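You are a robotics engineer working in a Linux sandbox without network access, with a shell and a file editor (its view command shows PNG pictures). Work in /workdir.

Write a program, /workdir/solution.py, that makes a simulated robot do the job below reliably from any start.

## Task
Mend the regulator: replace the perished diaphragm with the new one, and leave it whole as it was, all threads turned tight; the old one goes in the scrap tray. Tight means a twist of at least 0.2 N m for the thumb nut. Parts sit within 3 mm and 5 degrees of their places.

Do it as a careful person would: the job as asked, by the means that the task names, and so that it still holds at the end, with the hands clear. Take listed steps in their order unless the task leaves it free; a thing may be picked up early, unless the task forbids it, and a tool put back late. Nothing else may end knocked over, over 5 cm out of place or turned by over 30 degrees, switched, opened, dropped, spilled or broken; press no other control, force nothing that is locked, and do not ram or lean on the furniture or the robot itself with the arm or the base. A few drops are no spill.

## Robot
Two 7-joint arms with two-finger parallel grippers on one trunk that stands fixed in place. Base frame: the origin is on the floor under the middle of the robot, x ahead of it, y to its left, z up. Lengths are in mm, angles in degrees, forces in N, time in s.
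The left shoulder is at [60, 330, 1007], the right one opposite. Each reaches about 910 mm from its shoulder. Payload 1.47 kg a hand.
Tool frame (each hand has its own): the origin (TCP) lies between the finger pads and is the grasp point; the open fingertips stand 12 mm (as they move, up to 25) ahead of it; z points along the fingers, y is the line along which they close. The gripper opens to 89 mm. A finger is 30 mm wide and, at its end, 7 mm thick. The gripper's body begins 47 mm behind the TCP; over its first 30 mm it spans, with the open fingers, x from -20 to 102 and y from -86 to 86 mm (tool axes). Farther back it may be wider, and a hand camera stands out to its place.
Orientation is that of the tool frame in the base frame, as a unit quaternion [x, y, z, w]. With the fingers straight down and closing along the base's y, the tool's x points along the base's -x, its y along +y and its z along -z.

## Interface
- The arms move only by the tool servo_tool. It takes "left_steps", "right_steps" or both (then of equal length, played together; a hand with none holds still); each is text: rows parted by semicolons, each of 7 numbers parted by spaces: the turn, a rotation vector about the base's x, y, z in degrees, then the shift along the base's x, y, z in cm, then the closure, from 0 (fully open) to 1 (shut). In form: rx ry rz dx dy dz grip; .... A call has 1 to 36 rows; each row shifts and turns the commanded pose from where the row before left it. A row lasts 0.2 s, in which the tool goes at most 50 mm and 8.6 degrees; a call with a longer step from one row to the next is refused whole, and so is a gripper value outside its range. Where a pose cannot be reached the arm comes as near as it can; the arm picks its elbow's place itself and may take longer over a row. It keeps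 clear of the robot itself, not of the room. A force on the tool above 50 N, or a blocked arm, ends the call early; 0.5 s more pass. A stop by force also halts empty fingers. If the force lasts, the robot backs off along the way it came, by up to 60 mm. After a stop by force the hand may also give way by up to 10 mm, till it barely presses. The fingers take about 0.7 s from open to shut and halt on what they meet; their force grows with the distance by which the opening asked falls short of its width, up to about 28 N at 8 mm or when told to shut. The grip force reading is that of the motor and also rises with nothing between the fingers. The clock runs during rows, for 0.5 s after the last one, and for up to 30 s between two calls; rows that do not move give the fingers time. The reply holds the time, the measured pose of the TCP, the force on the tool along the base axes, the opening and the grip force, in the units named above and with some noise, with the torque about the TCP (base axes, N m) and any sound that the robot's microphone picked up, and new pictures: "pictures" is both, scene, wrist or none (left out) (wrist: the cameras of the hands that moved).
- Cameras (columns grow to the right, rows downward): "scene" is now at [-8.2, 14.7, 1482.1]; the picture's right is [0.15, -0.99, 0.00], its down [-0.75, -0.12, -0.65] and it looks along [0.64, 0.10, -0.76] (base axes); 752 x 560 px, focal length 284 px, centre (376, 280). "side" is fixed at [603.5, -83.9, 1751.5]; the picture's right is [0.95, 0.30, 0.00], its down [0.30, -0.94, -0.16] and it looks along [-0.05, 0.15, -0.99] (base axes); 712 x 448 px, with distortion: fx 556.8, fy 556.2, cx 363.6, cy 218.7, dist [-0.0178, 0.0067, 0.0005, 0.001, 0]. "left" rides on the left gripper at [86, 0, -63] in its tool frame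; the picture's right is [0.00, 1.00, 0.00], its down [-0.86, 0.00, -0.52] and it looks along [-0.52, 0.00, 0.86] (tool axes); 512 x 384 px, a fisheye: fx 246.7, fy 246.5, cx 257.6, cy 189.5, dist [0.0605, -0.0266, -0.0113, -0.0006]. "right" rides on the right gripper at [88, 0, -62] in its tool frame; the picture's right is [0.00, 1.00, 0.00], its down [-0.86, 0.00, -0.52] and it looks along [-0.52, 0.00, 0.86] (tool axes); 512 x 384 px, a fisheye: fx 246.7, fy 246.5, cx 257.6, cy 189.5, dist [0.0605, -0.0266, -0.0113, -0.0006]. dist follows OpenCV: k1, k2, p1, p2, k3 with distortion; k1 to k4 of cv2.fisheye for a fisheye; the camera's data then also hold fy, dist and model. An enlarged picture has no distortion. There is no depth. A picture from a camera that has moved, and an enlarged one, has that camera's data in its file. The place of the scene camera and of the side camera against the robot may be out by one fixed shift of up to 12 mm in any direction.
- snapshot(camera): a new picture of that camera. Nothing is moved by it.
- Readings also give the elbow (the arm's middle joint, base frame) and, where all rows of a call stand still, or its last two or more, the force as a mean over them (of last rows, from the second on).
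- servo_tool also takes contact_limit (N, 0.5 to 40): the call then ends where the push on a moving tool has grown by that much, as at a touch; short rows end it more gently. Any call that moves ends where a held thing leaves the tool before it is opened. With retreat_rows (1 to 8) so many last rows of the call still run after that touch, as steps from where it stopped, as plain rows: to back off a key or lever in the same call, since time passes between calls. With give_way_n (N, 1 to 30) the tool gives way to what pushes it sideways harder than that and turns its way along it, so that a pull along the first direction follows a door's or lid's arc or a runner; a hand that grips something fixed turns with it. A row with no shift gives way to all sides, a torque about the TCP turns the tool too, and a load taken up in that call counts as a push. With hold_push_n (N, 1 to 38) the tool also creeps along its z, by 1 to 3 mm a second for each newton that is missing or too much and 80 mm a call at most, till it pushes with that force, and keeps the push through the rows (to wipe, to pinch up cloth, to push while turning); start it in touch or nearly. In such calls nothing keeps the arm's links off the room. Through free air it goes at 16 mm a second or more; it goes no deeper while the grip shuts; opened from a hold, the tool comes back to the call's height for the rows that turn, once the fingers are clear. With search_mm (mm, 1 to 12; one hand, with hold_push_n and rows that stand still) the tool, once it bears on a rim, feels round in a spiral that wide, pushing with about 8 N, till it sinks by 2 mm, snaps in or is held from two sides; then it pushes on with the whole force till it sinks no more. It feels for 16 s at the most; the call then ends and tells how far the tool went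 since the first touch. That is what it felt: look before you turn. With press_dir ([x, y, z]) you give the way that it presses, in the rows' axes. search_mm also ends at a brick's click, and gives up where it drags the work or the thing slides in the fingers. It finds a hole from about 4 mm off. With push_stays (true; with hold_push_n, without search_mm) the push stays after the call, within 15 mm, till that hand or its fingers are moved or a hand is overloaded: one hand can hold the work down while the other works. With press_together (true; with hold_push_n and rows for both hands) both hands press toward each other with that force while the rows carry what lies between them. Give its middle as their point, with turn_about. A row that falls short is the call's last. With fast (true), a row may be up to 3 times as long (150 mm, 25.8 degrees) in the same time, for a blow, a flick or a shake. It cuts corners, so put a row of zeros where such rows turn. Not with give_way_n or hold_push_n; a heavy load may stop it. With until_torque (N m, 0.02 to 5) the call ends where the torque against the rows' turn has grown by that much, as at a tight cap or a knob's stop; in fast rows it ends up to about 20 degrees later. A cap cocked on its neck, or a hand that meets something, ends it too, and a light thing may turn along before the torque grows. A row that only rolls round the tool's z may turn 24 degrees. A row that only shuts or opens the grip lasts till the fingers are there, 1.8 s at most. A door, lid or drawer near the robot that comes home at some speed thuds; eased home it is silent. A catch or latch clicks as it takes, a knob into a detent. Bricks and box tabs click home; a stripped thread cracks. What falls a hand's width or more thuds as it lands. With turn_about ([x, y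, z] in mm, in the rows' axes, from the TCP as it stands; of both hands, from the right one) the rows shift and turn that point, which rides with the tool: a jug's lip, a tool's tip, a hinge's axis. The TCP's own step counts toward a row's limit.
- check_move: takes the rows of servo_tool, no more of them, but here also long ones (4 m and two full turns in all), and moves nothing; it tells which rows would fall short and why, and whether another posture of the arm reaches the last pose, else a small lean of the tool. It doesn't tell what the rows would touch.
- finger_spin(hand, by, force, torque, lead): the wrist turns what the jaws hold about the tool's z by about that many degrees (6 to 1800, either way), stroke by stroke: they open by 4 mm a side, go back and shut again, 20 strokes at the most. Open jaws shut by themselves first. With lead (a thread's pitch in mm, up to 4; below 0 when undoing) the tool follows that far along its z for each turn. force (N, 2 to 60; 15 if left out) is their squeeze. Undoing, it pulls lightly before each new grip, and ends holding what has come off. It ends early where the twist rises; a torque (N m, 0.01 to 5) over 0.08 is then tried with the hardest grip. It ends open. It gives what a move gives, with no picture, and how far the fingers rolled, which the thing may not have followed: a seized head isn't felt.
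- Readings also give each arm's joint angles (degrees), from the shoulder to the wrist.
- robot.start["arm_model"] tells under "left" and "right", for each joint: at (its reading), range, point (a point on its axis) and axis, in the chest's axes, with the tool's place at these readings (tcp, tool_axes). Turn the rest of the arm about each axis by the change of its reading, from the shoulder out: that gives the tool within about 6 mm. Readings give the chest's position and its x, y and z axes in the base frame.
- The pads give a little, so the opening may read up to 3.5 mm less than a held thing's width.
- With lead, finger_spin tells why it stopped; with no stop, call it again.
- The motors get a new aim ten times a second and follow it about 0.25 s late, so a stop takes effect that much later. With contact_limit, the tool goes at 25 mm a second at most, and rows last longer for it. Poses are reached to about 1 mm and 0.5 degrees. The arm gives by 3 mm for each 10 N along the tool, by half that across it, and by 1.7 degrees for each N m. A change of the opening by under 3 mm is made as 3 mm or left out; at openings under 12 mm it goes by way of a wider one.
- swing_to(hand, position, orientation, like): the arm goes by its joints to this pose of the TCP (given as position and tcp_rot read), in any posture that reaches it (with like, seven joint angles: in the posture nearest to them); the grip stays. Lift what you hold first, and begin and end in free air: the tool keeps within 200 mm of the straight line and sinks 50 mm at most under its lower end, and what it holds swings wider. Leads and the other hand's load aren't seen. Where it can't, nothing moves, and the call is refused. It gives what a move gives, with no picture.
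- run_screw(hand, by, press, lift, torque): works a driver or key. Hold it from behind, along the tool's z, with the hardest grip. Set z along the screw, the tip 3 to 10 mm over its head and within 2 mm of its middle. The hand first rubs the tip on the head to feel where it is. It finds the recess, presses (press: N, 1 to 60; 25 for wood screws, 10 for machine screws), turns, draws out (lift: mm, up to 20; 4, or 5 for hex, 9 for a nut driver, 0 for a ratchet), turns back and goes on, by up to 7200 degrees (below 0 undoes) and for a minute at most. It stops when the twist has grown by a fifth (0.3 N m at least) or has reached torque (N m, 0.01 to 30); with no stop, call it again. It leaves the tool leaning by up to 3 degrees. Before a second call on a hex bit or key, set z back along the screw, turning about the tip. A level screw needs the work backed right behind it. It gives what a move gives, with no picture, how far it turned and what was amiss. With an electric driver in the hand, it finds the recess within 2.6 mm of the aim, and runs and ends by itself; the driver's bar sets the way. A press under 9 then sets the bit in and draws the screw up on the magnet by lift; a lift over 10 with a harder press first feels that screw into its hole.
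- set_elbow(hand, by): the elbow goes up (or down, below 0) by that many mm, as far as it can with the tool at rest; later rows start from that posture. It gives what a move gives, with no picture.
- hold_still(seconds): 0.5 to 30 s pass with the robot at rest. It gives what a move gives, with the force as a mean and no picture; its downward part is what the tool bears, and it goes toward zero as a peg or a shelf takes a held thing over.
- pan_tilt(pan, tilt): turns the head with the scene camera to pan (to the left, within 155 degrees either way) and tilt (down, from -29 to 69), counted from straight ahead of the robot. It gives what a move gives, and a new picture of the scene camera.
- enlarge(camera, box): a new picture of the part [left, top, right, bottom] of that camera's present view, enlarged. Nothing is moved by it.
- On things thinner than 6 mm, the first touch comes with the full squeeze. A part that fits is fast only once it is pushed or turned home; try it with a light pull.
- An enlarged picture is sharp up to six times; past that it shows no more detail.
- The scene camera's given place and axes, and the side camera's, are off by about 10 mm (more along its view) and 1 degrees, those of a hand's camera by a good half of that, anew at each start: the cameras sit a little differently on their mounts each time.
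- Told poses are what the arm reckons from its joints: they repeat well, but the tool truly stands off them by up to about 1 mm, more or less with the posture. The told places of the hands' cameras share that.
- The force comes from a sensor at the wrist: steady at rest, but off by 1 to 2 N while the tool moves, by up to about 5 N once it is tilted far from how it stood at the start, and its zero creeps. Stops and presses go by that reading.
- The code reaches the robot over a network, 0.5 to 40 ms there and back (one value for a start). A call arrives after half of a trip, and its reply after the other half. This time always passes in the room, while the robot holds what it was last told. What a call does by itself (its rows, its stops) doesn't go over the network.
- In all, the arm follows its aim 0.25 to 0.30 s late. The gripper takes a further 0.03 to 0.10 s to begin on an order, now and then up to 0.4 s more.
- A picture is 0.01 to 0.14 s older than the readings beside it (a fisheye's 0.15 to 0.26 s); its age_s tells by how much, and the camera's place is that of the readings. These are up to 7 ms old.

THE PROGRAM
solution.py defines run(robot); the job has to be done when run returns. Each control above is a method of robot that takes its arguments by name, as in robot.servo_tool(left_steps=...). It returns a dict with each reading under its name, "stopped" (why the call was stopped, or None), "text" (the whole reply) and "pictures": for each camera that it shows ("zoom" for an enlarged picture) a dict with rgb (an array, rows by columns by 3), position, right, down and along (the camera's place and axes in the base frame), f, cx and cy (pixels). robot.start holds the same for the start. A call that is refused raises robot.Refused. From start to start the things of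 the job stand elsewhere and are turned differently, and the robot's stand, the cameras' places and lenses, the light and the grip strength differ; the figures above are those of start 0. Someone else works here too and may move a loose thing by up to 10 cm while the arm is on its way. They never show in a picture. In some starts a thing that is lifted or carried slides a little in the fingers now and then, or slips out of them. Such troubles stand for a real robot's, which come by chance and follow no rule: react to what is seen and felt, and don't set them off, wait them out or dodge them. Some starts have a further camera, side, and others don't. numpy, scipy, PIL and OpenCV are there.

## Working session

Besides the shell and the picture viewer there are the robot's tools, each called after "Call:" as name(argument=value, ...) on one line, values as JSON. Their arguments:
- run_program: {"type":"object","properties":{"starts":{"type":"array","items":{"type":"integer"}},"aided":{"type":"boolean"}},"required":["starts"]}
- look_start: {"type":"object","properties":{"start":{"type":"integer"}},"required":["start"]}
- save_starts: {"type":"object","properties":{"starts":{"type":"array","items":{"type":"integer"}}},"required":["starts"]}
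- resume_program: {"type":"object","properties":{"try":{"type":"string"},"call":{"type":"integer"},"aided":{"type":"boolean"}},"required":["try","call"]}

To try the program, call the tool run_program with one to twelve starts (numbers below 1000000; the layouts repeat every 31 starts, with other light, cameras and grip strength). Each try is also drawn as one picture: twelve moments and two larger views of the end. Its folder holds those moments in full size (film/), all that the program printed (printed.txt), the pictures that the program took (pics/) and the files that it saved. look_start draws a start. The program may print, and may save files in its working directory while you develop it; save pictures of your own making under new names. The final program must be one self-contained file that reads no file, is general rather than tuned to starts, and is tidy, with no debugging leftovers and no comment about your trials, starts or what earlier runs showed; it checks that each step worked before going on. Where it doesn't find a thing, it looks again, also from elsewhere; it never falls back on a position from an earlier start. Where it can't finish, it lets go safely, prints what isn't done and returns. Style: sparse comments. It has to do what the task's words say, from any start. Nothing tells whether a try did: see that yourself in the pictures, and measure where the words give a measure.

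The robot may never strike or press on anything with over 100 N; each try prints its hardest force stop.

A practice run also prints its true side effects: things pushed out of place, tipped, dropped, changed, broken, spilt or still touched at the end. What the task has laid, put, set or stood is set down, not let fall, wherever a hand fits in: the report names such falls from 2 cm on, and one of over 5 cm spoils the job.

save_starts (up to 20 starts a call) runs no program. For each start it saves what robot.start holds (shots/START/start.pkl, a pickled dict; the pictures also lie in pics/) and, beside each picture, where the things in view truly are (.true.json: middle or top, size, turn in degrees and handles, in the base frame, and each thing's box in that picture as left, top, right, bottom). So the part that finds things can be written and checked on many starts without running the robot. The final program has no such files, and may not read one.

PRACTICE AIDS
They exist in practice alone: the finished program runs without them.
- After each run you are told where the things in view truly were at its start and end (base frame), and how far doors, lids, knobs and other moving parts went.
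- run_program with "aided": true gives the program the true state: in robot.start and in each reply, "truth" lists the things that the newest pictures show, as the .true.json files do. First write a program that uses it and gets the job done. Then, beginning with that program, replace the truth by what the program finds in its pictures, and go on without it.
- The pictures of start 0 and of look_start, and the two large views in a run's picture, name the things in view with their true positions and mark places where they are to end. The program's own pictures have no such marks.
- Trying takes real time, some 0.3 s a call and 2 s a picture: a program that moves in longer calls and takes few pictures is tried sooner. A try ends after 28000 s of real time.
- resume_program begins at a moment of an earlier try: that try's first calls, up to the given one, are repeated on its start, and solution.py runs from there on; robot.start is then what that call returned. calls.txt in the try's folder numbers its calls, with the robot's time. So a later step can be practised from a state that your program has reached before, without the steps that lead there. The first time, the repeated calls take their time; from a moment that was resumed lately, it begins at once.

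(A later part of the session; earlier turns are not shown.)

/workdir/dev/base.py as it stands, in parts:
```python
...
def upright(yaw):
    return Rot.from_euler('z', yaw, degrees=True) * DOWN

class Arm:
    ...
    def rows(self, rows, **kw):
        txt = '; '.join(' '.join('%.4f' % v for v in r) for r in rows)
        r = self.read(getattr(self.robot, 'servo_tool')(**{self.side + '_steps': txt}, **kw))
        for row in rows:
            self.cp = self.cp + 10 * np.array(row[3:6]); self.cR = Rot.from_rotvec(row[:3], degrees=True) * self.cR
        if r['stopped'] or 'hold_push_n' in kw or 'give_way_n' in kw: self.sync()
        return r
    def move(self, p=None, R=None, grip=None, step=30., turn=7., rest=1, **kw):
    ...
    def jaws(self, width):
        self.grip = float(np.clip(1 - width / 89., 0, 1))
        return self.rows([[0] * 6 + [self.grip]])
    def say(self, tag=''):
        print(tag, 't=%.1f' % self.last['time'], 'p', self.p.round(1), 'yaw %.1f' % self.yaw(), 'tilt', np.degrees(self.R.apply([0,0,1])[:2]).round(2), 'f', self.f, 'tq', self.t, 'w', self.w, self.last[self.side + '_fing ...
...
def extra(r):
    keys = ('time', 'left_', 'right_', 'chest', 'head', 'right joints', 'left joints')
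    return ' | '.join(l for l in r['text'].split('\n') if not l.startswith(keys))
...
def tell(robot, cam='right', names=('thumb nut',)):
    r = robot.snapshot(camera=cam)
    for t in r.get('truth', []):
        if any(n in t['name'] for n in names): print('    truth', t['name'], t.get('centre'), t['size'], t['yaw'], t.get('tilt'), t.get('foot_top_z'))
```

View /workdir/v.png

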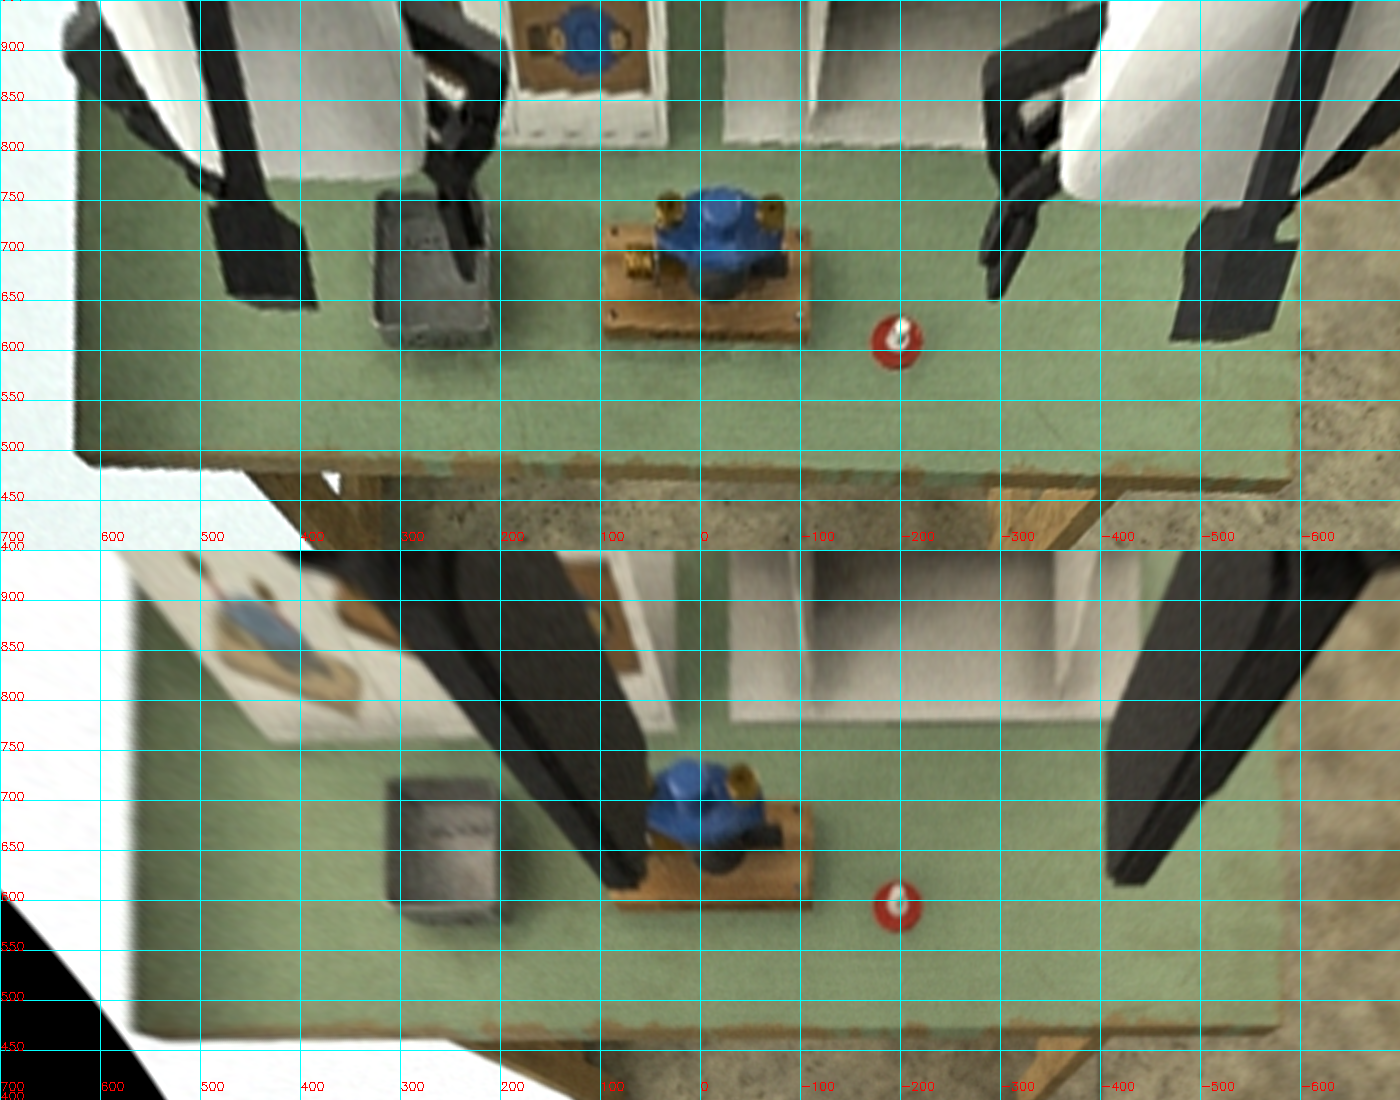

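```bash
cd /workdir; cat >> dev/base.py <<'EOF'
def G(w): return float(np.clip(1 - w / 89., 0, 1))
def still(g, n=1): return [[0] * 6 + [g]] * n
def tip(w): return float(np.interp(w, [0, 12, 26, 40, 60, 89], [24.3, 25, 24.9, 24, 20.9, 12]))
def place(a, p, R, tol=0.35, n=6):
    p = np.asarray(p, float)
    a.move(p - a.off, R)
    for i in range(n):
        e = p - a.p
        if np.hypot(*e[:2]) < tol and abs(e[2]) < 1: break
        a.rows([[0, 0, 0, 0, 0, 0.08 * (-1) ** i, a.grip]]) if np.linalg.norm(e) < 0.9 else a.rows([[0, 0, 0, *(0.06 * e), a.grip]])
    a.say('  placed %d' % i)
def view(robot, a, P, size=130):
    c = robot.snapshot(camera=a.side)['pictures'][a.side] if not hasattr(a, 'camc') else None
    return c
def unscrew(a, robot):
    op = G(33)
    a.rows([[0, 0, -22.5, 0, 0, 0, op]] * 2 + still(op) + still(1))
    for i in range(40):
        z0 = a.p[2]; p0 = a.p
        a.rows([[0, 0, 22.5, 0, 0, 0.1, 1]] * 4 + still(1)); print('turned', i, a.last['time'], p0, 'rise %.1f' % (a.p[2] - z0), a.p, a.f, a.t, a.w, extra(a.last))
        if a.p[2] - z0 > 2.5: break
        a.rows([[0, 0, 0, 0, 0, -0.4 + 0.025, 1]] + still(op) + [[0, 0, -22.5, 0, 0, 0, op]] * 4 + still(op) + still(1))
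    a.grip = 1
    a.move(a.cp + [0, 0, 20], step=4, contact_limit=6); a.say('up')
def setdown(a, xy, z, yaw, w):
    a.move([*xy, a.cp[2]], upright(yaw)); a.move([*xy, z + 6])
    a.move([*xy, z - 6], step=2, contact_limit=2.5); a.say('set')
    a.jaws(w)
    a.move(a.cp + [0, 0, 40]); a.say('left')
EOF
cat > dev/e5.py <<'EOF'
def run(robot):
    a = Arm(robot, 'right')
    a.grip = G(60)
    a.move([600, -100, 950], upright(-45))
    a.off = np.array([0.2, 0.6, 0.6])
    C = np.array([655, -20, 824.])
    for yaw, back, z in ((0, 30, 900), (-45, 30, 900), (-90, 30, 900), (-135, 30, 900), (-180, 30, 900), (-90, 0, 960), (-90, 70, 875)):
        R = upright(yaw)
        a.move(np.r_[C[:2], z] - back * R.apply([1, 0, 0]), R, rest=2, pictures='wrist'); a.say('view')
        robot.enlarge(camera='right', box=[136, 0, 376, 240])
    for k, (y, spot) in enumerate(((-64, (560, -90)), (24, (560, -30)))):
        a.grip = G(36)
        a.move([655, y, 890], upright(-90))
        place(a, [654.5, y + .4, 870], upright(-90))
        robot.enlarge(camera='right', box=[156, 120, 356, 320])
        a.move(a.cp + [0, 0, -34], step=5, contact_limit=5); a.say('down')
        unscrew(a, robot)
        a.move(a.cp + [0, 0, 20], upright(-90))
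        robot.enlarge(camera='right', box=[156, 120, 356, 320]); tell(robot)
        setdown(a, spot, 768, -90, 40)
        robot.enlarge(camera='right', box=[156, 120, 356, 320]); tell(robot)
        a.move([*spot, 890])
    a.grip = G(50)
    place(a, [654.5, -19.6, 880], upright(-90))
    robot.enlarge(camera='right', box=[136, 60, 376, 300])
    a.move(a.cp + [0, 0, -44], step=5, contact_limit=5); a.say('down')
    a.jaws(0); a.say('shut')
    robot.enlarge(camera='right', box=[136, 80, 376, 320])
    a.move(a.cp + [0, 0, 30], step=3, contact_limit=8); a.say('up')
    robot.enlarge(camera='right', box=[136, 80, 376, 320]); tell(robot, names=('cover', 'diaph'))
    robot.enlarge(camera='scene', box=[385, 225, 475, 295])
    a.move(a.cp + [0, 0, 30])
    setdown(a, (550, 90), 776, -90, 50)
    robot.enlarge(camera='right', box=[136, 80, 376, 320]); tell(robot, names=('cover', 'diaph'))
    a.move([550, 90, 880])
    a.move([655, -50, 870])
    robot.enlarge(camera='right', box=[156, 40, 356, 240]); tell(robot, names=('cover', 'diaph'))
    robot.enlarge(camera='scene', box=[385, 225, 475, 295])
EOF
cat dev/base.py dev/e5.py > solution.py
```

```text
(no output)
```

Call:
run_program(starts=[0], aided=true)

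```text
start 0: the program ran to its end; ended at 307 s after 184 calls; force stops 0; side effects: none; picture: runs/008_start0/film.png
truly, at the start (base frame, mm): new diaphragm middle [608.0, -197.0, 751.0], turned -146.0 degrees; regulator cover middle [655.0, -20.0, 814.0], turned -90.0 degrees; thumb nut middle [655.0, 24.0, 816.0], turned -90.0 degrees; thumb nut middle [655.0, -64.0, 816.0], turned -90.0 degrees; scrap top [655.0, 250.0, 744.0], turned -90.0 degrees
truly, at the end (base frame, mm): new diaphragm middle [608.0, -197.0, 751.0], turned -146.0 degrees; regulator cover middle [551.0, 89.0, 754.0], turned -90.0 degrees; thumb nut middle [561.0, -30.0, 748.0], turned -54.0 degrees; thumb nut middle [560.0, -90.0, 748.0], turned -52.0 degrees; perished diaphragm middle [655.0, -20.0, 806.0], turned -90.0 degrees; scrap top [655.0, 250.0, 744.0], turned -90.0 degrees; milk bar leaflet middle [896.0, -235.0, 873.0], turned 90.0 degrees; scrap tray middle [655.0, 250.0, 754.0], turned -90.0 degrees; regulator leaflet middle [884.0, 242.0, 873.0], turned -89.0 degrees
uth thumb nut [655.0, 24.0, 867.0] [26.0, 25.0, 16.0] -54.0 1 [859.0, 875.0]
    truth thumb nut [560.0, -90.0, 748.0] [26.0, 25.0, 16.0] -52.0 0 [740.0, 756.0]
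set t=278.5 p [560.3 -29.8 766.1] yaw -90.3 tilt [-0.08  0.08] f [0.5 0.1 0.6] tq [-0.02  0.04  0.  ] w 24.8 27.5 q [ 67.  47. -44.  98.  40.  52. -83.] stopped in row 6 (right hand): the force on the tool changed by as much as was asked; the commanded pose now lies on the row's line, as far along as the tool got
left t=280.6 p [560.4 -30.8 806.6] yaw -90.3 tilt [0.   0.16] f [ 0.7 -0.1  0.1] tq [0.01 0.11 0.  ] w 39.6 0.1 q [ 68.  43. -46.  98.  37.  55. -81.] 
    truth thumb nut [561.0, -30.0, 748.0] [26.0, 25.0, 16.0] -54.0 0 [740.0, 756.0]
    truth thumb nut [560.0, -90.0, 748.0] [26.0, 25.0, 16.0] -52.0 0 [740.0, 756.0]
  placed 5 t=288.0 p [654.1 -19.4 879.3] yaw -89.8 tilt [-0.16 -0.  ] f [0.5 0.1 0.3] tq [-0.02  0.09  0.  ] w 49.6 0.0 q [ 52.  54. -44.  63.  36.  76. -78.] 
down t=290.6 p [654.2 -19.8 834.1] yaw -89.8 tilt [-0.16 -0.  ] f [0.6 0.1 0.6] tq [-0.01  0.09  0.01] w 49.6 0.0 q [ 52.  56. -42.  66.  36.  70. -79.] 
shut t=292.3 p [654.3 -19.9 835.1] yaw -89.8 tilt [0. 0.] f [ 0.7 -0.2  0.4] tq [0.05 0.1  0.01] w 34.3 28.0 q [ 52.  56. -42.  66.  36.  70. -79.] 
up t=295.1 p [654.3 -19.9 865.2] yaw -89.8 tilt [0. 0.] f [ 0.3  0.3 -0.2] tq [-0.05  0.04  0.  ] w 34.3 27.7 q [ 51.  54. -42.  65.  35.  74. -78.] 
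    truth new diaphragm [608.0, -197.0, 751.0] [51.0, 51.0, 22.0] -146.0 0 [740.0, 762.0]
    truth regulator cover [654.0, -20.0, 844.0] [114.0, 64.0, 28.0] -90.0 0 [830.0, 858.0]
set t=301.3 p [550.6  89.6 775. ] yaw -89.8 tilt [0. 0.] f [0.5 0.3 0.7] tq [-0.05  0.04  0.02] w 34.3 28.2 q [ 68.  56. -41.  78.  38.  60. -70.] stopped in row 5 (right hand): the force on the tool changed by as much as was asked; the commanded pose now lies on the row's line, as far along as the tool got
left t=303.4 p [549.6  89.8 815.2] yaw -89.8 tilt [0. 0.] f [0.5 0.  0.4] tq [-0.01  0.07  0.  ] w 49.6 0.2 q [ 69.  52. -42.  78.  36.  64. -68.] 
    truth new diaphragm [608.0, -197.0, 751.0] [51.0, 51.0, 22.0] -146.0 0 [740.0, 762.0]
    truth regulator cover [551.0, 89.0, 754.0] [114.0, 64.0, 28.0] -90.0 0 [740.0, 768.0]
    truth new diaphragm [608.0, -197.0, 751.0] [51.0, 51.0, 22.0] -146.0 0 [740.0, 762.0]
    truth regulator cover [551.0, 89.0, 754.0] [114.0, 64.0, 28.0] -90.0 0 [740.0, 768.0]
    truth perished diaphragm [655.0, -20.0, 806.0] [51.0, 51.0, 22.0] -90.0 0 [795.0, 817.0]
```

```bash
cd /workdir; R=$(ls -d runs/* | tail -1); cat $R/printed.txt | sed 's/ q \[.*\]//; s/tilt \[[^]]*\]//' | cut -c1-150 | awk '!/^turned/ || $2%8==0 || $2>22' | head -70; ls $R/pics/*.png | xargs -n1 basename | tr '\n' ' '
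```

```text
view t=5.5 p [684.5 -20.3 900.6] yaw 0.2  f [-0.3  0.4  0.1] tq [-0.05 -0.05  0.  ] w 60.0 0.0 
view t=7.9 p [675.7 -40.8 900.2] yaw -44.7  f [ 0.1  0.3 -0.1] tq [-0.05  0.02  0.  ] w 60.0 0.1 
view t=10.3 p [654.9 -50.2 899.9] yaw -90.2  f [0.1 0.2 0.4] tq [-0.04  0.01  0.  ] w 60.0 0.0 
view t=12.7 p [633.4 -41.  900.2] yaw -135.0  f [0.1 0.1 0.1] tq [-0.01  0.02  0.  ] w 60.0 0.0 
view t=15.0 p [624.2 -20.  900.7] yaw -179.9  f [0.2 0.2 0.2] tq [-0.03  0.03  0.  ] w 60.0 0.1 
view t=18.6 p [654.1 -20.3 960.4] yaw -89.8  f [0.2 0.1 0.3] tq [-0.02  0.02  0.  ] w 60.0 0.0 
view t=20.4 p [654.5 -90.5 875.4] yaw -90.0  f [0.2 0.  0.1] tq [ 0.01  0.01 -0.01] w 60.0 0.1 
  placed 5 t=27.0 p [653.7 -63.7 870.1] yaw -90.0  f [ 0.1  0.1 -0.1] tq [-0.01  0.01  0.  ] w 36.0 0.1 
down t=29.2 p [654.5 -63.8 835.9] yaw -90.0  f [0.3 0.1 0.1] tq [-0.01  0.04  0.  ] w 36.0 0.1 
turned 0 32.6 [655.  -63.6 836.9] rise 0.0 [654.9 -64.  836.9] [ 2.9  1.1 -4.9] [ 0.01 -0.08 -0.01] 24.8 
turned 8 68.1 [654.6 -63.8 837.6] rise 0.3 [654.5 -63.8 837.9] [ 3.4  0.9 -6.1] [ 0.02 -0.02 -0.02] 24.8 
turned 16 103.2 [654.1 -64.3 838.6] rise 0.3 [655.1 -64.2 838.9] [ 6.3 -0.3 -5.2] [ 0.   -0.06 -0.03] 24.8 
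turned 23 134.1 [654.9 -63.7 840. ] rise 0.3 [654.4 -63.7 840.3] [ 3.4  1.  -3.7] [ 0.   -0.05 -0.02] 26.0 
turned 24 138.6 [654.7 -63.9 840.5] rise 4.3 [654.4 -64.  844.8] [ 0.7  0.  -0.1] [-0.01  0.1   0.  ] 24.8 
up t=140.4 p [654.2 -64.  864.6] yaw -45.2  f [ 0.3  0.2 -0.2] tq [-0.02  0.05  0.  ] w 24.8 27.6 
    truth thumb nut [655.0, 24.0, 816.0] [26.0, 25.0, 16.0] -90.0 0 [808.0, 824.0]
    truth thumb nut [655.0, -64.0, 867.0] [26.0, 25.0, 16.0] -52.0 0 [859.0, 875.0]
set t=147.4 p [559.4 -89.4 766.6] yaw -89.9  f [0.7 0.  0.4] tq [-0.03  0.07  0.  ] w 24.8 27.4 stopped in row 6 (right hand): the force on the tool c
left t=149.7 p [559.6 -89.8 806.7] yaw -89.9  f [ 0.2 -0.1 -0.2] tq [0.02 0.03 0.  ] w 39.6 0.1 
    truth thumb nut [655.0, 24.0, 816.0] [26.0, 25.0, 16.0] -90.0 0 [808.0, 824.0]
    truth thumb nut [560.0, -90.0, 748.0] [26.0, 25.0, 16.0] -52.0 0 [740.0, 756.0]
  placed 3 t=156.2 p [654.3  24.2 869.6] yaw -89.9  f [0.7 0.  0.1] tq [-0.01  0.09  0.  ] w 35.5 0.1 
down t=158.3 p [654.2  24.3 835.1] yaw -89.8  f [0.3 0.1 0.1] tq [-0.01  0.04  0.  ] w 35.5 0.2 
turned 0 161.7 [654.7  24.3 835.9] rise -0.3 [654.8  24.1 835.6] [ 3.1  1.6 -6.9] [-0.06  0.1   0.02] 24.8 
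turned 8 197.2 [654.8  24.1 836.9] rise 0.3 [654.6  24.1 837.2] [ 1.2  1.  -8.4] [ 0.02 -0.08 -0.02] 24.8 
turned 16 232.4 [654.6  23.9 838.7] rise 0.3 [654.7  23.9 839. ] [ 1.5  1.  -7.9] [ 0.   -0.03 -0.02] 24.8 
turned 23 265.2 [654.9  24.4 841.1] rise 0.5 [654.4  24.4 841.6] [ 1.8  0.8 -4.2] [ 0.03  0.06 -0.02] 26.0 
turned 24 269.6 [654.8  24.2 839.8] rise 4.4 [654.4  24.5 844.2] [ 0.5  0.3 -0.7] [-0.05  0.08  0.  ] 24.8 
up t=271.4 p [654.7  24.4 864.2] yaw -45.3  f [ 0.6  0.3 -0.3] tq [-0.05  0.08  0.01] w 24.8 27.8 
    truth thumb nut [655.0, 24.0, 867.0] [26.0, 25.0, 16.0] -54.0 1 [859.0, 875.0]
    truth thumb nut [560.0, -90.0, 748.0] [26.0, 25.0, 16.0] -52.0 0 [740.0, 756.0]
set t=278.5 p [560.3 -29.8 766.1] yaw -90.3  f [0.5 0.1 0.6] tq [-0.02  0.04  0.  ] w 24.8 27.5 stopped in row 6 (right hand): the force on the tool c
left t=280.6 p [560.4 -30.8 806.6] yaw -90.3  f [ 0.7 -0.1  0.1] tq [0.01 0.11 0.  ] w 39.6 0.1 
    truth thumb nut [561.0, -30.0, 748.0] [26.0, 25.0, 16.0] -54.0 0 [740.0, 756.0]
    truth thumb nut [560.0, -90.0, 748.0] [26.0, 25.0, 16.0] -52.0 0 [740.0, 756.0]
  placed 5 t=288.0 p [654.1 -19.4 879.3] yaw -89.8  f [0.5 0.1 0.3] tq [-0.02  0.09  0.  ] w 49.6 0.0 
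down t=290.6 p [654.2 -19.8 834.1] yaw -89.8  f [0.6 0.1 0.6] tq [-0.01  0.09  0.01] w 49.6 0.0 
shut t=292.3 p [654.3 -19.9 835.1] yaw -89.8  f [ 0.7 -0.2  0.4] tq [0.05 0.1  0.01] w 34.3 28.0 
up t=295.1 p [654.3 -19.9 865.2] yaw -89.8  f [ 0.3  0.3 -0.2] tq [-0.05  0.04  0.  ] w 34.3 27.7 
    truth new diaphragm [608.0, -197.0, 751.0] [51.0, 51.0, 22.0] -146.0 0 [740.0, 762.0]
    truth regulator cover [654.0, -20.0, 844.0] [114.0, 64.0, 28.0] -90.0 0 [830.0, 858.0]
set t=301.3 p [550.6  89.6 775. ] yaw -89.8  f [0.5 0.3 0.7] tq [-0.05  0.04  0.02] w 34.3 28.2 stopped in row 5 (right hand): the force on the tool c
left t=303.4 p [549.6  89.8 815.2] yaw -89.8  f [0.5 0.  0.4] tq [-0.01  0.07  0.  ] w 49.6 0.2 
    truth new diaphragm [608.0, -197.0, 751.0] [51.0, 51.0, 22.0] -146.0 0 [740.0, 762.0]
    truth regulator cover [551.0, 89.0, 754.0] [114.0, 64.0, 28.0] -90.0 0 [740.0, 768.0]
    truth new diaphragm [608.0, -197.0, 751.0] [51.0, 51.0, 22.0] -146.0 0 [740.0, 762.0]
    truth regulator cover [551.0, 89.0, 754.0] [114.0, 64.0, 28.0] -90.0 0 [740.0, 768.0]
    truth perished diaphragm [655.0, -20.0, 806.0] [51.0, 51.0, 22.0] -90.0 0 [795.0, 817.0]
000_left.png 000_right.png 000_scene.png 000_side.png 002_right.png 004_zoom.png 005_right.png 006_zoom.png 007_right.png 008_zoom.png 009_right.png 011_zoom.png 012_right.png 013_zoom.png 014_right.png 016_zoom.png 017_right.png 018_zoom.png 028_zoom.png 099_zoom.png 100_right.png 107_zoom.png 108_right.png 115_zoom.png 179_zoom.png 180_right.png 186_zoom.png 187_right.png 197_zoom.png 200_zoom.png 202_zoom.png 203_right.png 204_zoom.png 212_zoom.png 213_right.png 216_zoom.png 217_right.png 218_zoom.png 
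```

```bash
cd /workdir; cat > dev/mont.py <<'EOF'
import sys, cv2, numpy as np, glob, os
def mont(files, out='v.png', cols=4, size=384):
    ims=[]
    for f in files:
        im=cv2.imread(f) if isinstance(f,str) else f
        s=size/max(im.shape[:2]); im=cv2.resize(im,None,fx=s,fy=s,interpolation=cv2.INTER_AREA)
        t=np.zeros((size,size,3),np.uint8); t[:im.shape[0],:im.shape[1]]=im[:size,:size]
        if isinstance(f,str): cv2.putText(t,os.path.basename(f)[:-4],(3,14),0,.5,(0,0,255),1)
        ims.append(t)
    while len(ims)%cols: ims.append(np.zeros_like(ims[0]))
    cv2.imwrite(out,np.vstack([np.hstack(ims[i:i+cols]) for i in range(0,len(ims),cols)]))
if __name__=='__main__':
    run=glob.glob('runs/%s*'%sys.argv[1])[0]; cols=int(sys.argv[2]); size=int(sys.argv[3])
    fs=[]
    for n in sys.argv[4:]: fs+=sorted(glob.glob('%s/pics/%s*.png'%(run,n)))
    mont(fs,cols=cols,size=size)
EOF
python3 dev/mont.py 008 4 400 004 006 008 011 013 016 018 107 197 200 202 204
```

```text
(no output)
```

View /workdir/v.png

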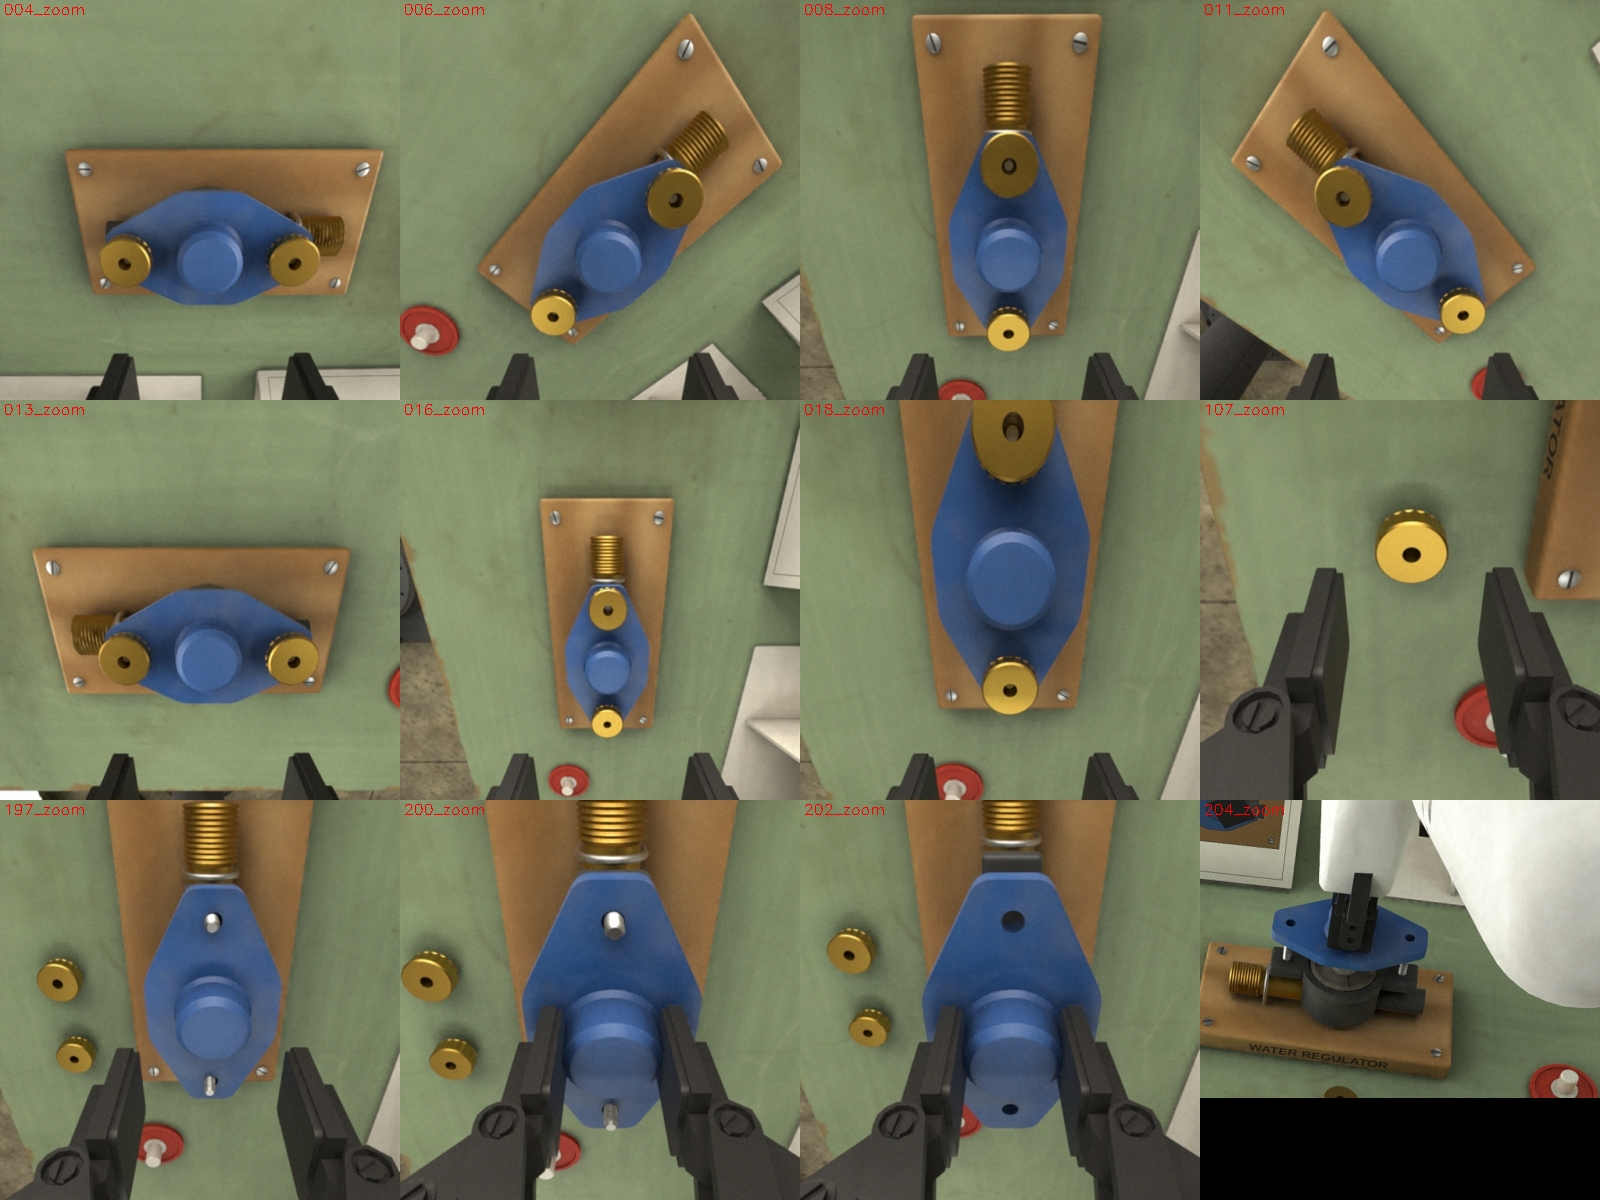

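View /workdir/runs/008_start0/pics/216_zoom.png

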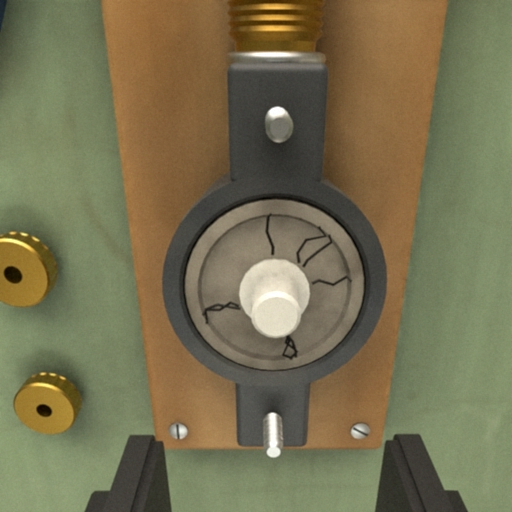

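View /workdir/runs/008_start0/pics/218_zoom.png

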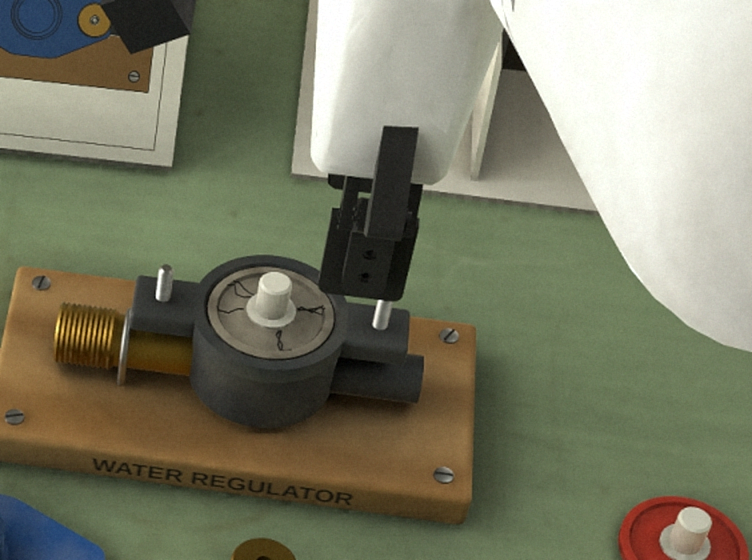

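```bash
cd /workdir; cat > dev/e6.py <<'EOF'
def run(robot):
    a = Arm(robot, 'right', G(50)); b = Arm(robot, 'left')
    a.off = np.zeros(3); b.off = np.zeros(3)
    a.move([600, -150, 900]); a.move([500, -330, 950])
    b.grip = G(40)
    b.move([600, 100, 950], upright(90)); b.say('left')
    b.move([655, 10, 875], rest=2); b.say('left')
    robot.enlarge(camera='left', box=[156, 40, 356, 240])
    place(b, [655, -20, 860], upright(90))
    robot.enlarge(camera='left', box=[156, 120, 356, 320])
    b.jaws(24)
    b.move(b.cp + [0, 0, -31], step=5, contact_limit=4); b.say('down')
    b.jaws(0); b.say('shut')
    robot.enlarge(camera='left', box=[156, 120, 356, 320])
    for i in range(4):
        b.move(b.cp + [0, 0, 2], rest=2); b.say('lift')
    b.move(b.cp + [0, 0, 40], rest=2); b.say('lift')
    robot.enlarge(camera='left', box=[156, 120, 356, 320]); tell(robot, 'left', ('diaph',))
    b.move([655, 130, 900], upright(0), rest=2); b.say()
    b.move([655, 250, 900], upright(0), rest=2, pictures='wrist'); b.say()
    robot.enlarge(camera='left', box=[106, 40, 406, 340])
    setdown(b, (655, 250), 778, 0, 26)
    robot.enlarge(camera='left', box=[136, 80, 376, 320]); tell(robot, 'left', ('diaph',))
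    b.move([655, 250, 900], rest=2)
    robot.enlarge(camera='left', box=[136, 40, 376, 280])
    b.move([480, 330, 980])
    a.grip = G(40)
    a.move([655, -50, 950]); a.move([655, -50, 870], rest=2)
    robot.enlarge(camera='right', box=[156, 40, 356, 240])
    a.move([608, -227, 870]); a.move([608, -227, 820], rest=2)
    robot.enlarge(camera='right', box=[156, 40, 356, 240])
    place(a, [607.6, -196.7, 805], upright(-90))
    robot.enlarge(camera='right', box=[156, 120, 356, 320])
    a.jaws(24)
    a.move(a.cp + [0, 0, -31], step=5, contact_limit=4); a.say('down')
    a.jaws(0); a.say('shut')
    a.move(a.cp + [0, 0, 100], rest=2)
    robot.enlarge(camera='right', box=[156, 120, 356, 320]); tell(robot, 'right', ('diaph',))
    place(a, [654.5, -19.8, 860], upright(-90))
    robot.enlarge(camera='right', box=[156, 120, 356, 320])
    a.move(a.cp + [0, 0, -20]); a.say()
    a.move(a.cp + [0, 0, -20], step=2, contact_limit=3); a.say('in')
    for i in range(4):
        a.move(a.cp + [0, 0, -1.5], rest=2); a.say('press')
    a.move(a.cp + [0, 0, 6]); a.jaws(26); a.move(a.cp + [0, 0, 45])
    a.move([655, -50, 870], rest=2)
    robot.enlarge(camera='right', box=[156, 40, 356, 240]); tell(robot, 'right', ('diaph',))
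    # cover
    a.grip = G(50)
    a.move([550.6, 59.6, 870]); a.move([550.6, 59.6, 830], rest=2)
    robot.enlarge(camera='right', box=[136, 20, 376, 260])
    place(a, [550.6, 89.6, 810], upright(-89.8))
    a.move(a.cp + [0, 0, -35], step=5, contact_limit=4); a.say('down')
    a.jaws(0); a.say('shut')
    a.move(a.cp + [0, 0, 110], rest=2)
    place(a, [654.3, -19.9, 865], upright(-89.8))
    robot.enlarge(camera='right', box=[136, 80, 376, 320]); tell(robot, 'right', ('cover',))
    a.move(a.cp + [0, 0, -36], step=2, contact_limit=4); a.say('in')
    for i in range(3):
        a.move(a.cp + [0, 0, -1.5], rest=2); a.say('press')
    a.move(a.cp + [0, 0, 4.5]); a.jaws(50); a.move(a.cp + [0, 0, 45])
    robot.enlarge(camera='right', box=[136, 60, 376, 300]); tell(robot, 'right', ('cover',))
    # nut
    a.grip = G(40)
    a.move([559.4, -89.4, 880]); place(a, [559.4, -89.4, 800], upright(-89.9))
    robot.enlarge(camera='right', box=[156, 120, 356, 320])
    a.move(a.cp + [0, 0, -33], step=5, contact_limit=4); a.say('down')
    a.jaws(0); a.say('shut')
    a.move(a.cp + [0, 0, 110], rest=2)
    place(a, [654.5, -63.8, 860], upright(-90))
    robot.enlarge(camera='right', box=[156, 120, 356, 320]); tell(robot)
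EOF
cat dev/base.py dev/e6.py > solution.py
```

```text
(no output)
```

Call:
resume_program(try="008_start0", call=184, aided=true)

```text
start 0: the program ran to its end; ended at 435 s after 129 calls; force stops 0; side effects: wr nut1 is still touched; picture: runs/009_start0/film.png
truly, at the start (base frame, mm): new diaphragm middle [608.0, -197.0, 751.0], turned -146.0 degrees; regulator cover middle [655.0, -20.0, 814.0], turned -90.0 degrees; thumb nut middle [655.0, 24.0, 816.0], turned -90.0 degrees; thumb nut middle [655.0, -64.0, 816.0], turned -90.0 degrees; scrap top [655.0, 250.0, 744.0], turned -90.0 degrees
truly, at the end (base frame, mm): new diaphragm middle [654.0, -20.0, 806.0], turned -146.0 degrees; regulator cover middle [655.0, -21.0, 831.0], turned -95.0 degrees; thumb nut middle [561.0, -30.0, 748.0], turned -54.0 degrees; thumb nut middle [654.0, -64.0, 841.0], turned -52.0 degrees; perished diaphragm middle [654.0, 251.0, 755.0], turned -180.0 degrees; scrap top [655.0, 250.0, 744.0], turned -90.0 degrees; scrap tray middle [655.0, 250.0, 754.0], turned -90.0 degrees; regulator leaflet middle [884.0, 242.0, 873.0], turned -89.0 degrees; milk bar leaflet middle [896.0, -235.0, 873.0], turned 90.0 degrees
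  ] f [ 0.1 -0.1  0.1] tq [0.02 0.01 0.  ] w 49.6 0.3 q [ 68.  53. -42.  78.  36.  64. -68.] stops so far: 1
down t=398.2 p [551.1  90.3 775. ] yaw -89.9 tilt [-0.16 -0.  ] f [ 0.6 -0.2  0.4] tq [0.03 0.08 0.  ] w 49.6 0.0 q [ 68.  56. -42.  78.  39.  61. -70.] stops so far: 1
shut t=399.4 p [551.1  90.3 775.1] yaw -89.9 tilt [0. 0.] f [ 0.7 -0.2  0.3] tq [0.03 0.07 0.01] w 34.3 28.3 q [ 68.  56. -42.  78.  39.  61. -70.] stops so far: 1
  placed 5 t=407.5 p [654.5 -19.5 864.4] yaw -89.9 tilt [-0.16 -0.  ] f [ 0.2  0.2 -0.2] tq [-0.02  0.02  0.01] w 34.3 28.4 q [ 52.  55. -44.  64.  36.  74. -79.] stops so far: 1
    truth regulator cover [655.0, -21.0, 843.0] [114.0, 64.0, 28.0] -95.0 0 [829.0, 857.0]
in t=409.9 p [654.4 -19.7 852.1] yaw -89.9 tilt [-0.16 -0.  ] f [ 0.5 -0.1  0.1] tq [-0.01  0.09  0.  ] w 34.3 28.2 q [ 52.  55. -44.  65.  37.  73. -79.] stops so far: 1 | stopped in row 9 (right hand): the force on the tool changed by as much as was asked; the commanded pose now lies on the row's line, as far along as the tool got
press t=411.0 p [654.5 -19.6 852.1] yaw -89.9 tilt [0. 0.] f [0.8 0.  2. ] tq [-0.01  0.08  0.  ] w 34.3 28.0 q [ 52.  55. -44.  65.  37.  72. -79.] stops so far: 1
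press t=412.2 p [654.6 -19.6 852.1] yaw -89.9 tilt [0. 0.] f [-0.5 -0.6  4.9] tq [-0.03  0.14  0.  ] w 34.3 28.2 q [ 52.  55. -44.  65.  37.  72. -79.] stops so far: 1
press t=413.3 p [654.6 -19.6 852.1] yaw -89.9 tilt [0. 0.] f [-1.3 -0.8  6.3] tq [-0.04  0.15  0.  ] w 34.3 28.2 q [ 52.  55. -44.  65.  36.  72. -79.] stops so far: 1
    truth regulator cover [655.0, -21.0, 831.0] [114.0, 64.0, 28.0] -95.0 0 [817.0, 845.0]
  placed 5 t=423.8 p [558.8 -89.4 800. ] yaw -89.8 tilt [-0.16 -0.  ] f [ 0.3  0.  -0.1] tq [0.   0.04 0.01] w 39.6 0.0 q [ 67.  39. -47. 106.  36.  51. -88.] stops so far: 1
down t=425.9 p [559.2 -89.7 766.8] yaw -89.8 tilt [-0.16 -0.  ] f [0.7 0.1 0.2] tq [-0.02  0.1   0.01] w 39.6 0.0 q [ 64.  42. -44. 106.  39.  48. -89.] stops so far: 1
shut t=426.9 p [559.2 -89.7 766.9] yaw -89.8 tilt [-0.16 -0.  ] f [0.5 0.2 0.3] tq [-0.03  0.11  0.01] w 24.8 27.8 q [ 64.  42. -44. 106.  39.  48. -89.] stops so far: 1
  placed 5 t=434.6 p [654.2 -64.2 859.9] yaw -89.8 tilt [-0.16 -0.  ] f [ 0.6  0.  -0.6] tq [-0.01  0.09  0.01] w 24.8 28.3 q [ 52.  51. -45.  73.  36.  70. -84.] stops so far: 1
    truth thumb nut [561.0, -30.0, 748.0] [26.0, 25.0, 16.0] -54.0 0 [740.0, 756.0]
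    truth thumb nut [654.0, -64.0, 841.0] [26.0, 25.0, 16.0] -52.0 0 [833.0, 849.0]
```

```bash
cd /workdir; R=$(ls -d runs/* | tail -1); echo $R; cat $R/printed.txt | sed 's/tilt \[[^]]*\]//; s/stopped in row.*/STOP/' | cut -c1-170 | head -70; ls $R/pics/*.png | xargs -n1 basename | tr '\n' ' '; tail -2 $R/calls.txt
```

```text
runs/009_start0
left t=314.1 p [600.3 100.3 949.8] yaw 90.0  f [ 0.3  0.3 -0.1] tq [-0.04  0.03  0.01] w 40.5 0.0 q [ 48.  27. -32.  88.  15.  69. -76.] 
left t=316.1 p [655.4  10.4 874.1] yaw 90.0  f [ 0.1  0.1 -0.4] tq [-0.01  0.01  0.01] w 40.5 0.1 q [ 42.  50. -25.  62.  20.  72. -71.] 
  placed 5 t=321.7 p [655.4 -20.  859.8] yaw 90.0  f [ 0.5 -0.3 -0.3] tq [0.05 0.07 0.  ] w 40.5 0.0 q [ 42.  55. -24.  55.  20.  73. -68.] 
down t=325.0 p [655.2 -20.1 828.8] yaw 90.0  f [ 0.1  0.  -0.1] tq [0.   0.01 0.  ] w 24.5 0.1 q [ 42.  57. -23.  57.  20.  70. -68.] 
shut t=326.1 p [655.3 -20.1 828.8] yaw 90.0  f [0.2 0.1 0. ] tq [-0.04  0.02  0.  ] w 10.9 28.3 q [ 42.  57. -23.  57.  20.  70. -68.] 
lift t=327.3 p [655.4 -20.2 830.7] yaw 90.0  f [ 0.3 -0.4 -0.2] tq [0.06 0.04 0.  ] w 10.9 28.0 q [ 42.  56. -23.  57.  20.  70. -68.] 
lift t=328.4 p [655.6 -20.  832.7] yaw 90.0  f [ 0.4  0.  -0.4] tq [0.01 0.05 0.  ] w 10.9 28.1 q [ 42.  56. -23.  57.  20.  70. -68.] 
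lift t=329.6 p [655.5 -19.8 834.5] yaw 90.0  f [-0.2  0.1 -0.4] tq [-0.02 -0.04  0.01] w 10.9 27.7 q [ 42.  56. -23.  57.  20.  70. -68.] 
lift t=330.7 p [655.2 -19.9 836.4] yaw 90.0  f [ 0.3  0.  -0.2] tq [0.   0.04 0.01] w 10.9 28.3 q [ 42.  56. -23.  57.  20.  70. -68.] 
lift t=332.1 p [655.4 -20.  877.4] yaw 90.0  f [ 0.3  0.4 -0.3] tq [-0.06  0.04  0.01] w 10.9 28.1 q [ 43.  55. -26.  53.  22.  76. -68.] 
    truth new diaphragm [608.0, -197.0, 751.0] [51.0, 51.0, 22.0] -146.0 0 [740.0, 762.0]
    truth perished diaphragm [655.0, -20.0, 855.0] [51.0, 51.0, 22.0] -90.0 0 [843.0, 866.0]
 t=335.7 p [655.4 129.9 900.3] yaw 0.2  f [ 0.4  0.  -0.1] tq [0.   0.05 0.  ] w 10.9 27.6 q [  28.   35.  -13.   80.    8.   66. -166.] 
 t=337.6 p [655.  249.5 900.5] yaw 0.2  f [ 0.2  0.  -0.2] tq [0.   0.03 0.01] w 10.9 27.7 q [  16.   29.  -10.   90.    5.   62. -175.] 
set t=341.9 p [655.6 249.8 777.8] yaw 0.3  f [ 0.5 -0.2  0.4] tq [0.02 0.07 0.  ] w 10.9 27.6 q [   7.   38.    1.   95.   -1.   46. -172.] STOP
left t=343.9 p [654.9 249.8 817.8] yaw 0.3  f [0.2 0.  0. ] tq [0.01 0.02 0.  ] w 25.7 0.1 q [   7.   34.    1.   94.   -1.   51. -172.] 
    truth new diaphragm [608.0, -197.0, 751.0] [51.0, 51.0, 22.0] -146.0 0 [740.0, 762.0]
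    truth perished diaphragm [654.0, 251.0, 755.0] [51.0, 51.0, 22.0] -180.0 0 [744.0, 766.0]
  placed 5 t=362.4 p [ 608.1 -196.7  804.9] yaw -89.8  f [ 0.5 -0.3 -0.1] tq [0.05 0.07 0.  ] w 39.6 0.1 q [  56.   42.  -50.  103.   39.   54. -101.] stops so far: 1
down t=365.6 p [ 607.6 -196.3  773.4] yaw -89.8  f [ 0.6 -0.3 -0.1] tq [0.04 0.08 0.  ] w 23.6 0.1 q [  54.   44.  -47.  103.   41.   51. -102.] stops so far: 1
shut t=366.5 p [ 607.6 -196.3  773.4] yaw -89.8  f [ 0.3 -0.3 -0.1] tq [0.06 0.05 0.  ] w 10.9 27.9 q [  54.   44.  -47.  103.   41.   51. -102.] stops so far: 1
    truth new diaphragm [608.0, -197.0, 851.0] [51.0, 51.0, 22.0] -146.0 0 [840.0, 862.0]
    truth perished diaphragm [654.0, 251.0, 755.0] [51.0, 51.0, 22.0] -180.0 0 [744.0, 766.0]
  placed 5 t=374.9 p [654.5 -19.2 858.8] yaw -89.8  f [0.2 0.  0.3] tq [0.   0.02 0.  ] w 10.9 27.8 q [ 53.  55. -45.  65.  37.  74. -79.] stops so far: 1
 t=375.9 p [654.6 -19.8 839.2] yaw -89.8  f [0.2 0.1 0.1] tq [-0.02  0.03  0.  ] w 10.9 27.8 q [ 53.  56. -44.  66.  38.  71. -80.] stops so far: 1
in t=378.0 p [654.3 -19.7 828.4] yaw -89.8  f [ 0.3 -0.1  0.6] tq [-0.01  0.03  0.  ] w 10.9 27.5 q [ 52.  57. -44.  67.  38.  70. -80.] stops so far: 1 | STOP
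press t=379.1 p [654.3 -19.7 828.4] yaw -89.8  f [ 0.  -0.2  2.5] tq [-0.01  0.05  0.  ] w 10.9 27.8 q [ 52.  57. -44.  67.  38.  70. -80.] stops so far: 1
press t=380.3 p [654.4 -19.6 828.3] yaw -89.8  f [-1.1 -0.5  5.3] tq [-0.05  0.11  0.  ] w 10.9 28.2 q [ 52.  57. -44.  66.  38.  70. -80.] stops so far: 1
press t=381.4 p [654.6 -19.6 828.3] yaw -89.8  f [-1.6 -0.9  6.7] tq [-0.03  0.12  0.  ] w 10.9 28.2 q [ 52.  57. -44.  66.  38.  70. -80.] stops so far: 1
press t=382.6 p [655.  -19.2 828.3] yaw -89.8  f [-2.9 -1.3  9.6] tq [-0.06  0.15  0.  ] w 10.9 27.9 q [ 52.  57. -43.  66.  38.  70. -80.] stops so far: 1
    truth new diaphragm [654.0, -20.0, 806.0] [51.0, 51.0, 22.0] -146.0 0 [795.0, 817.0]
    truth perished diaphragm [654.0, 251.0, 755.0] [51.0, 51.0, 22.0] -180.0 0 [744.0, 766.0]
  placed 5 t=396.1 p [551.   89.7 810.1] yaw -89.9  f [ 0.1 -0.1  0.1] tq [0.02 0.01 0.  ] w 49.6 0.3 q [ 68.  53. -42.  78.  36.  64. -68.] stops so far: 1
down t=398.2 p [551.1  90.3 775. ] yaw -89.9  f [ 0.6 -0.2  0.4] tq [0.03 0.08 0.  ] w 49.6 0.0 q [ 68.  56. -42.  78.  39.  61. -70.] stops so far: 1
shut t=399.4 p [551.1  90.3 775.1] yaw -89.9  f [ 0.7 -0.2  0.3] tq [0.03 0.07 0.01] w 34.3 28.3 q [ 68.  56. -42.  78.  39.  61. -70.] stops so far: 1
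  placed 5 t=407.5 p [654.5 -19.5 864.4] yaw -89.9  f [ 0.2  0.2 -0.2] tq [-0.02  0.02  0.01] w 34.3 28.4 q [ 52.  55. -44.  64.  36.  74. -79.] stops so far: 1
    truth regulator cover [655.0, -21.0, 843.0] [114.0, 64.0, 28.0] -95.0 0 [829.0, 857.0]
in t=409.9 p [654.4 -19.7 852.1] yaw -89.9  f [ 0.5 -0.1  0.1] tq [-0.01  0.09  0.  ] w 34.3 28.2 q [ 52.  55. -44.  65.  37.  73. -79.] stops so far: 1 | STOP
press t=411.0 p [654.5 -19.6 852.1] yaw -89.9  f [0.8 0.  2. ] tq [-0.01  0.08  0.  ] w 34.3 28.0 q [ 52.  55. -44.  65.  37.  72. -79.] stops so far: 1
press t=412.2 p [654.6 -19.6 852.1] yaw -89.9  f [-0.5 -0.6  4.9] tq [-0.03  0.14  0.  ] w 34.3 28.2 q [ 52.  55. -44.  65.  37.  72. -79.] stops so far: 1
press t=413.3 p [654.6 -19.6 852.1] yaw -89.9  f [-1.3 -0.8  6.3] tq [-0.04  0.15  0.  ] w 34.3 28.2 q [ 52.  55. -44.  65.  36.  72. -79.] stops so far: 1
    truth regulator cover [655.0, -21.0, 831.0] [114.0, 64.0, 28.0] -95.0 0 [817.0, 845.0]
  placed 5 t=423.8 p [558.8 -89.4 800. ] yaw -89.8  f [ 0.3  0.  -0.1] tq [0.   0.04 0.01] w 39.6 0.0 q [ 67.  39. -47. 106.  36.  51. -88.] stops so far: 1
down t=425.9 p [559.2 -89.7 766.8] yaw -89.8  f [0.7 0.1 0.2] tq [-0.02  0.1   0.01] w 39.6 0.0 q [ 64.  42. -44. 106.  39.  48. -89.] stops so far: 1
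shut t=426.9 p [559.2 -89.7 766.9] yaw -89.8  f [0.5 0.2 0.3] tq [-0.03  0.11  0.01] w 24.8 27.8 q [ 64.  42. -44. 106.  39.  48. -89.] stops so far: 1
  placed 5 t=434.6 p [654.2 -64.2 859.9] yaw -89.8  f [ 0.6  0.  -0.6] tq [-0.01  0.09  0.01] w 24.8 28.3 q [ 52.  51. -45.  73.  36.  70. -84.] stops so far: 1
    truth thumb nut [561.0, -30.0, 748.0] [26.0, 25.0, 16.0] -54.0 0 [740.0, 756.0]
    truth thumb nut [654.0, -64.0, 841.0] [26.0, 25.0, 16.0] -52.0 0 [833.0, 849.0]
219_zoom.png 225_zoom.png 233_zoom.png 237_zoom.png 243_zoom.png 244_left.png 247_left.png 248_zoom.png 254_zoom.png 255_left.png 257_zoom.png 261_zoom.png 265_zoom.png 273_zoom.png 278_zoom.png 279_right.png 288_zoom.png 299_zoom.png 300_right.png 303_zoom.png 322_zoom.png 323_right.png 332_zoom.png 333_right.png 342_zoom.png 353_zoom.png 354_right.png 312 434.7 s enlarge
313 434.7 s snapshot
```

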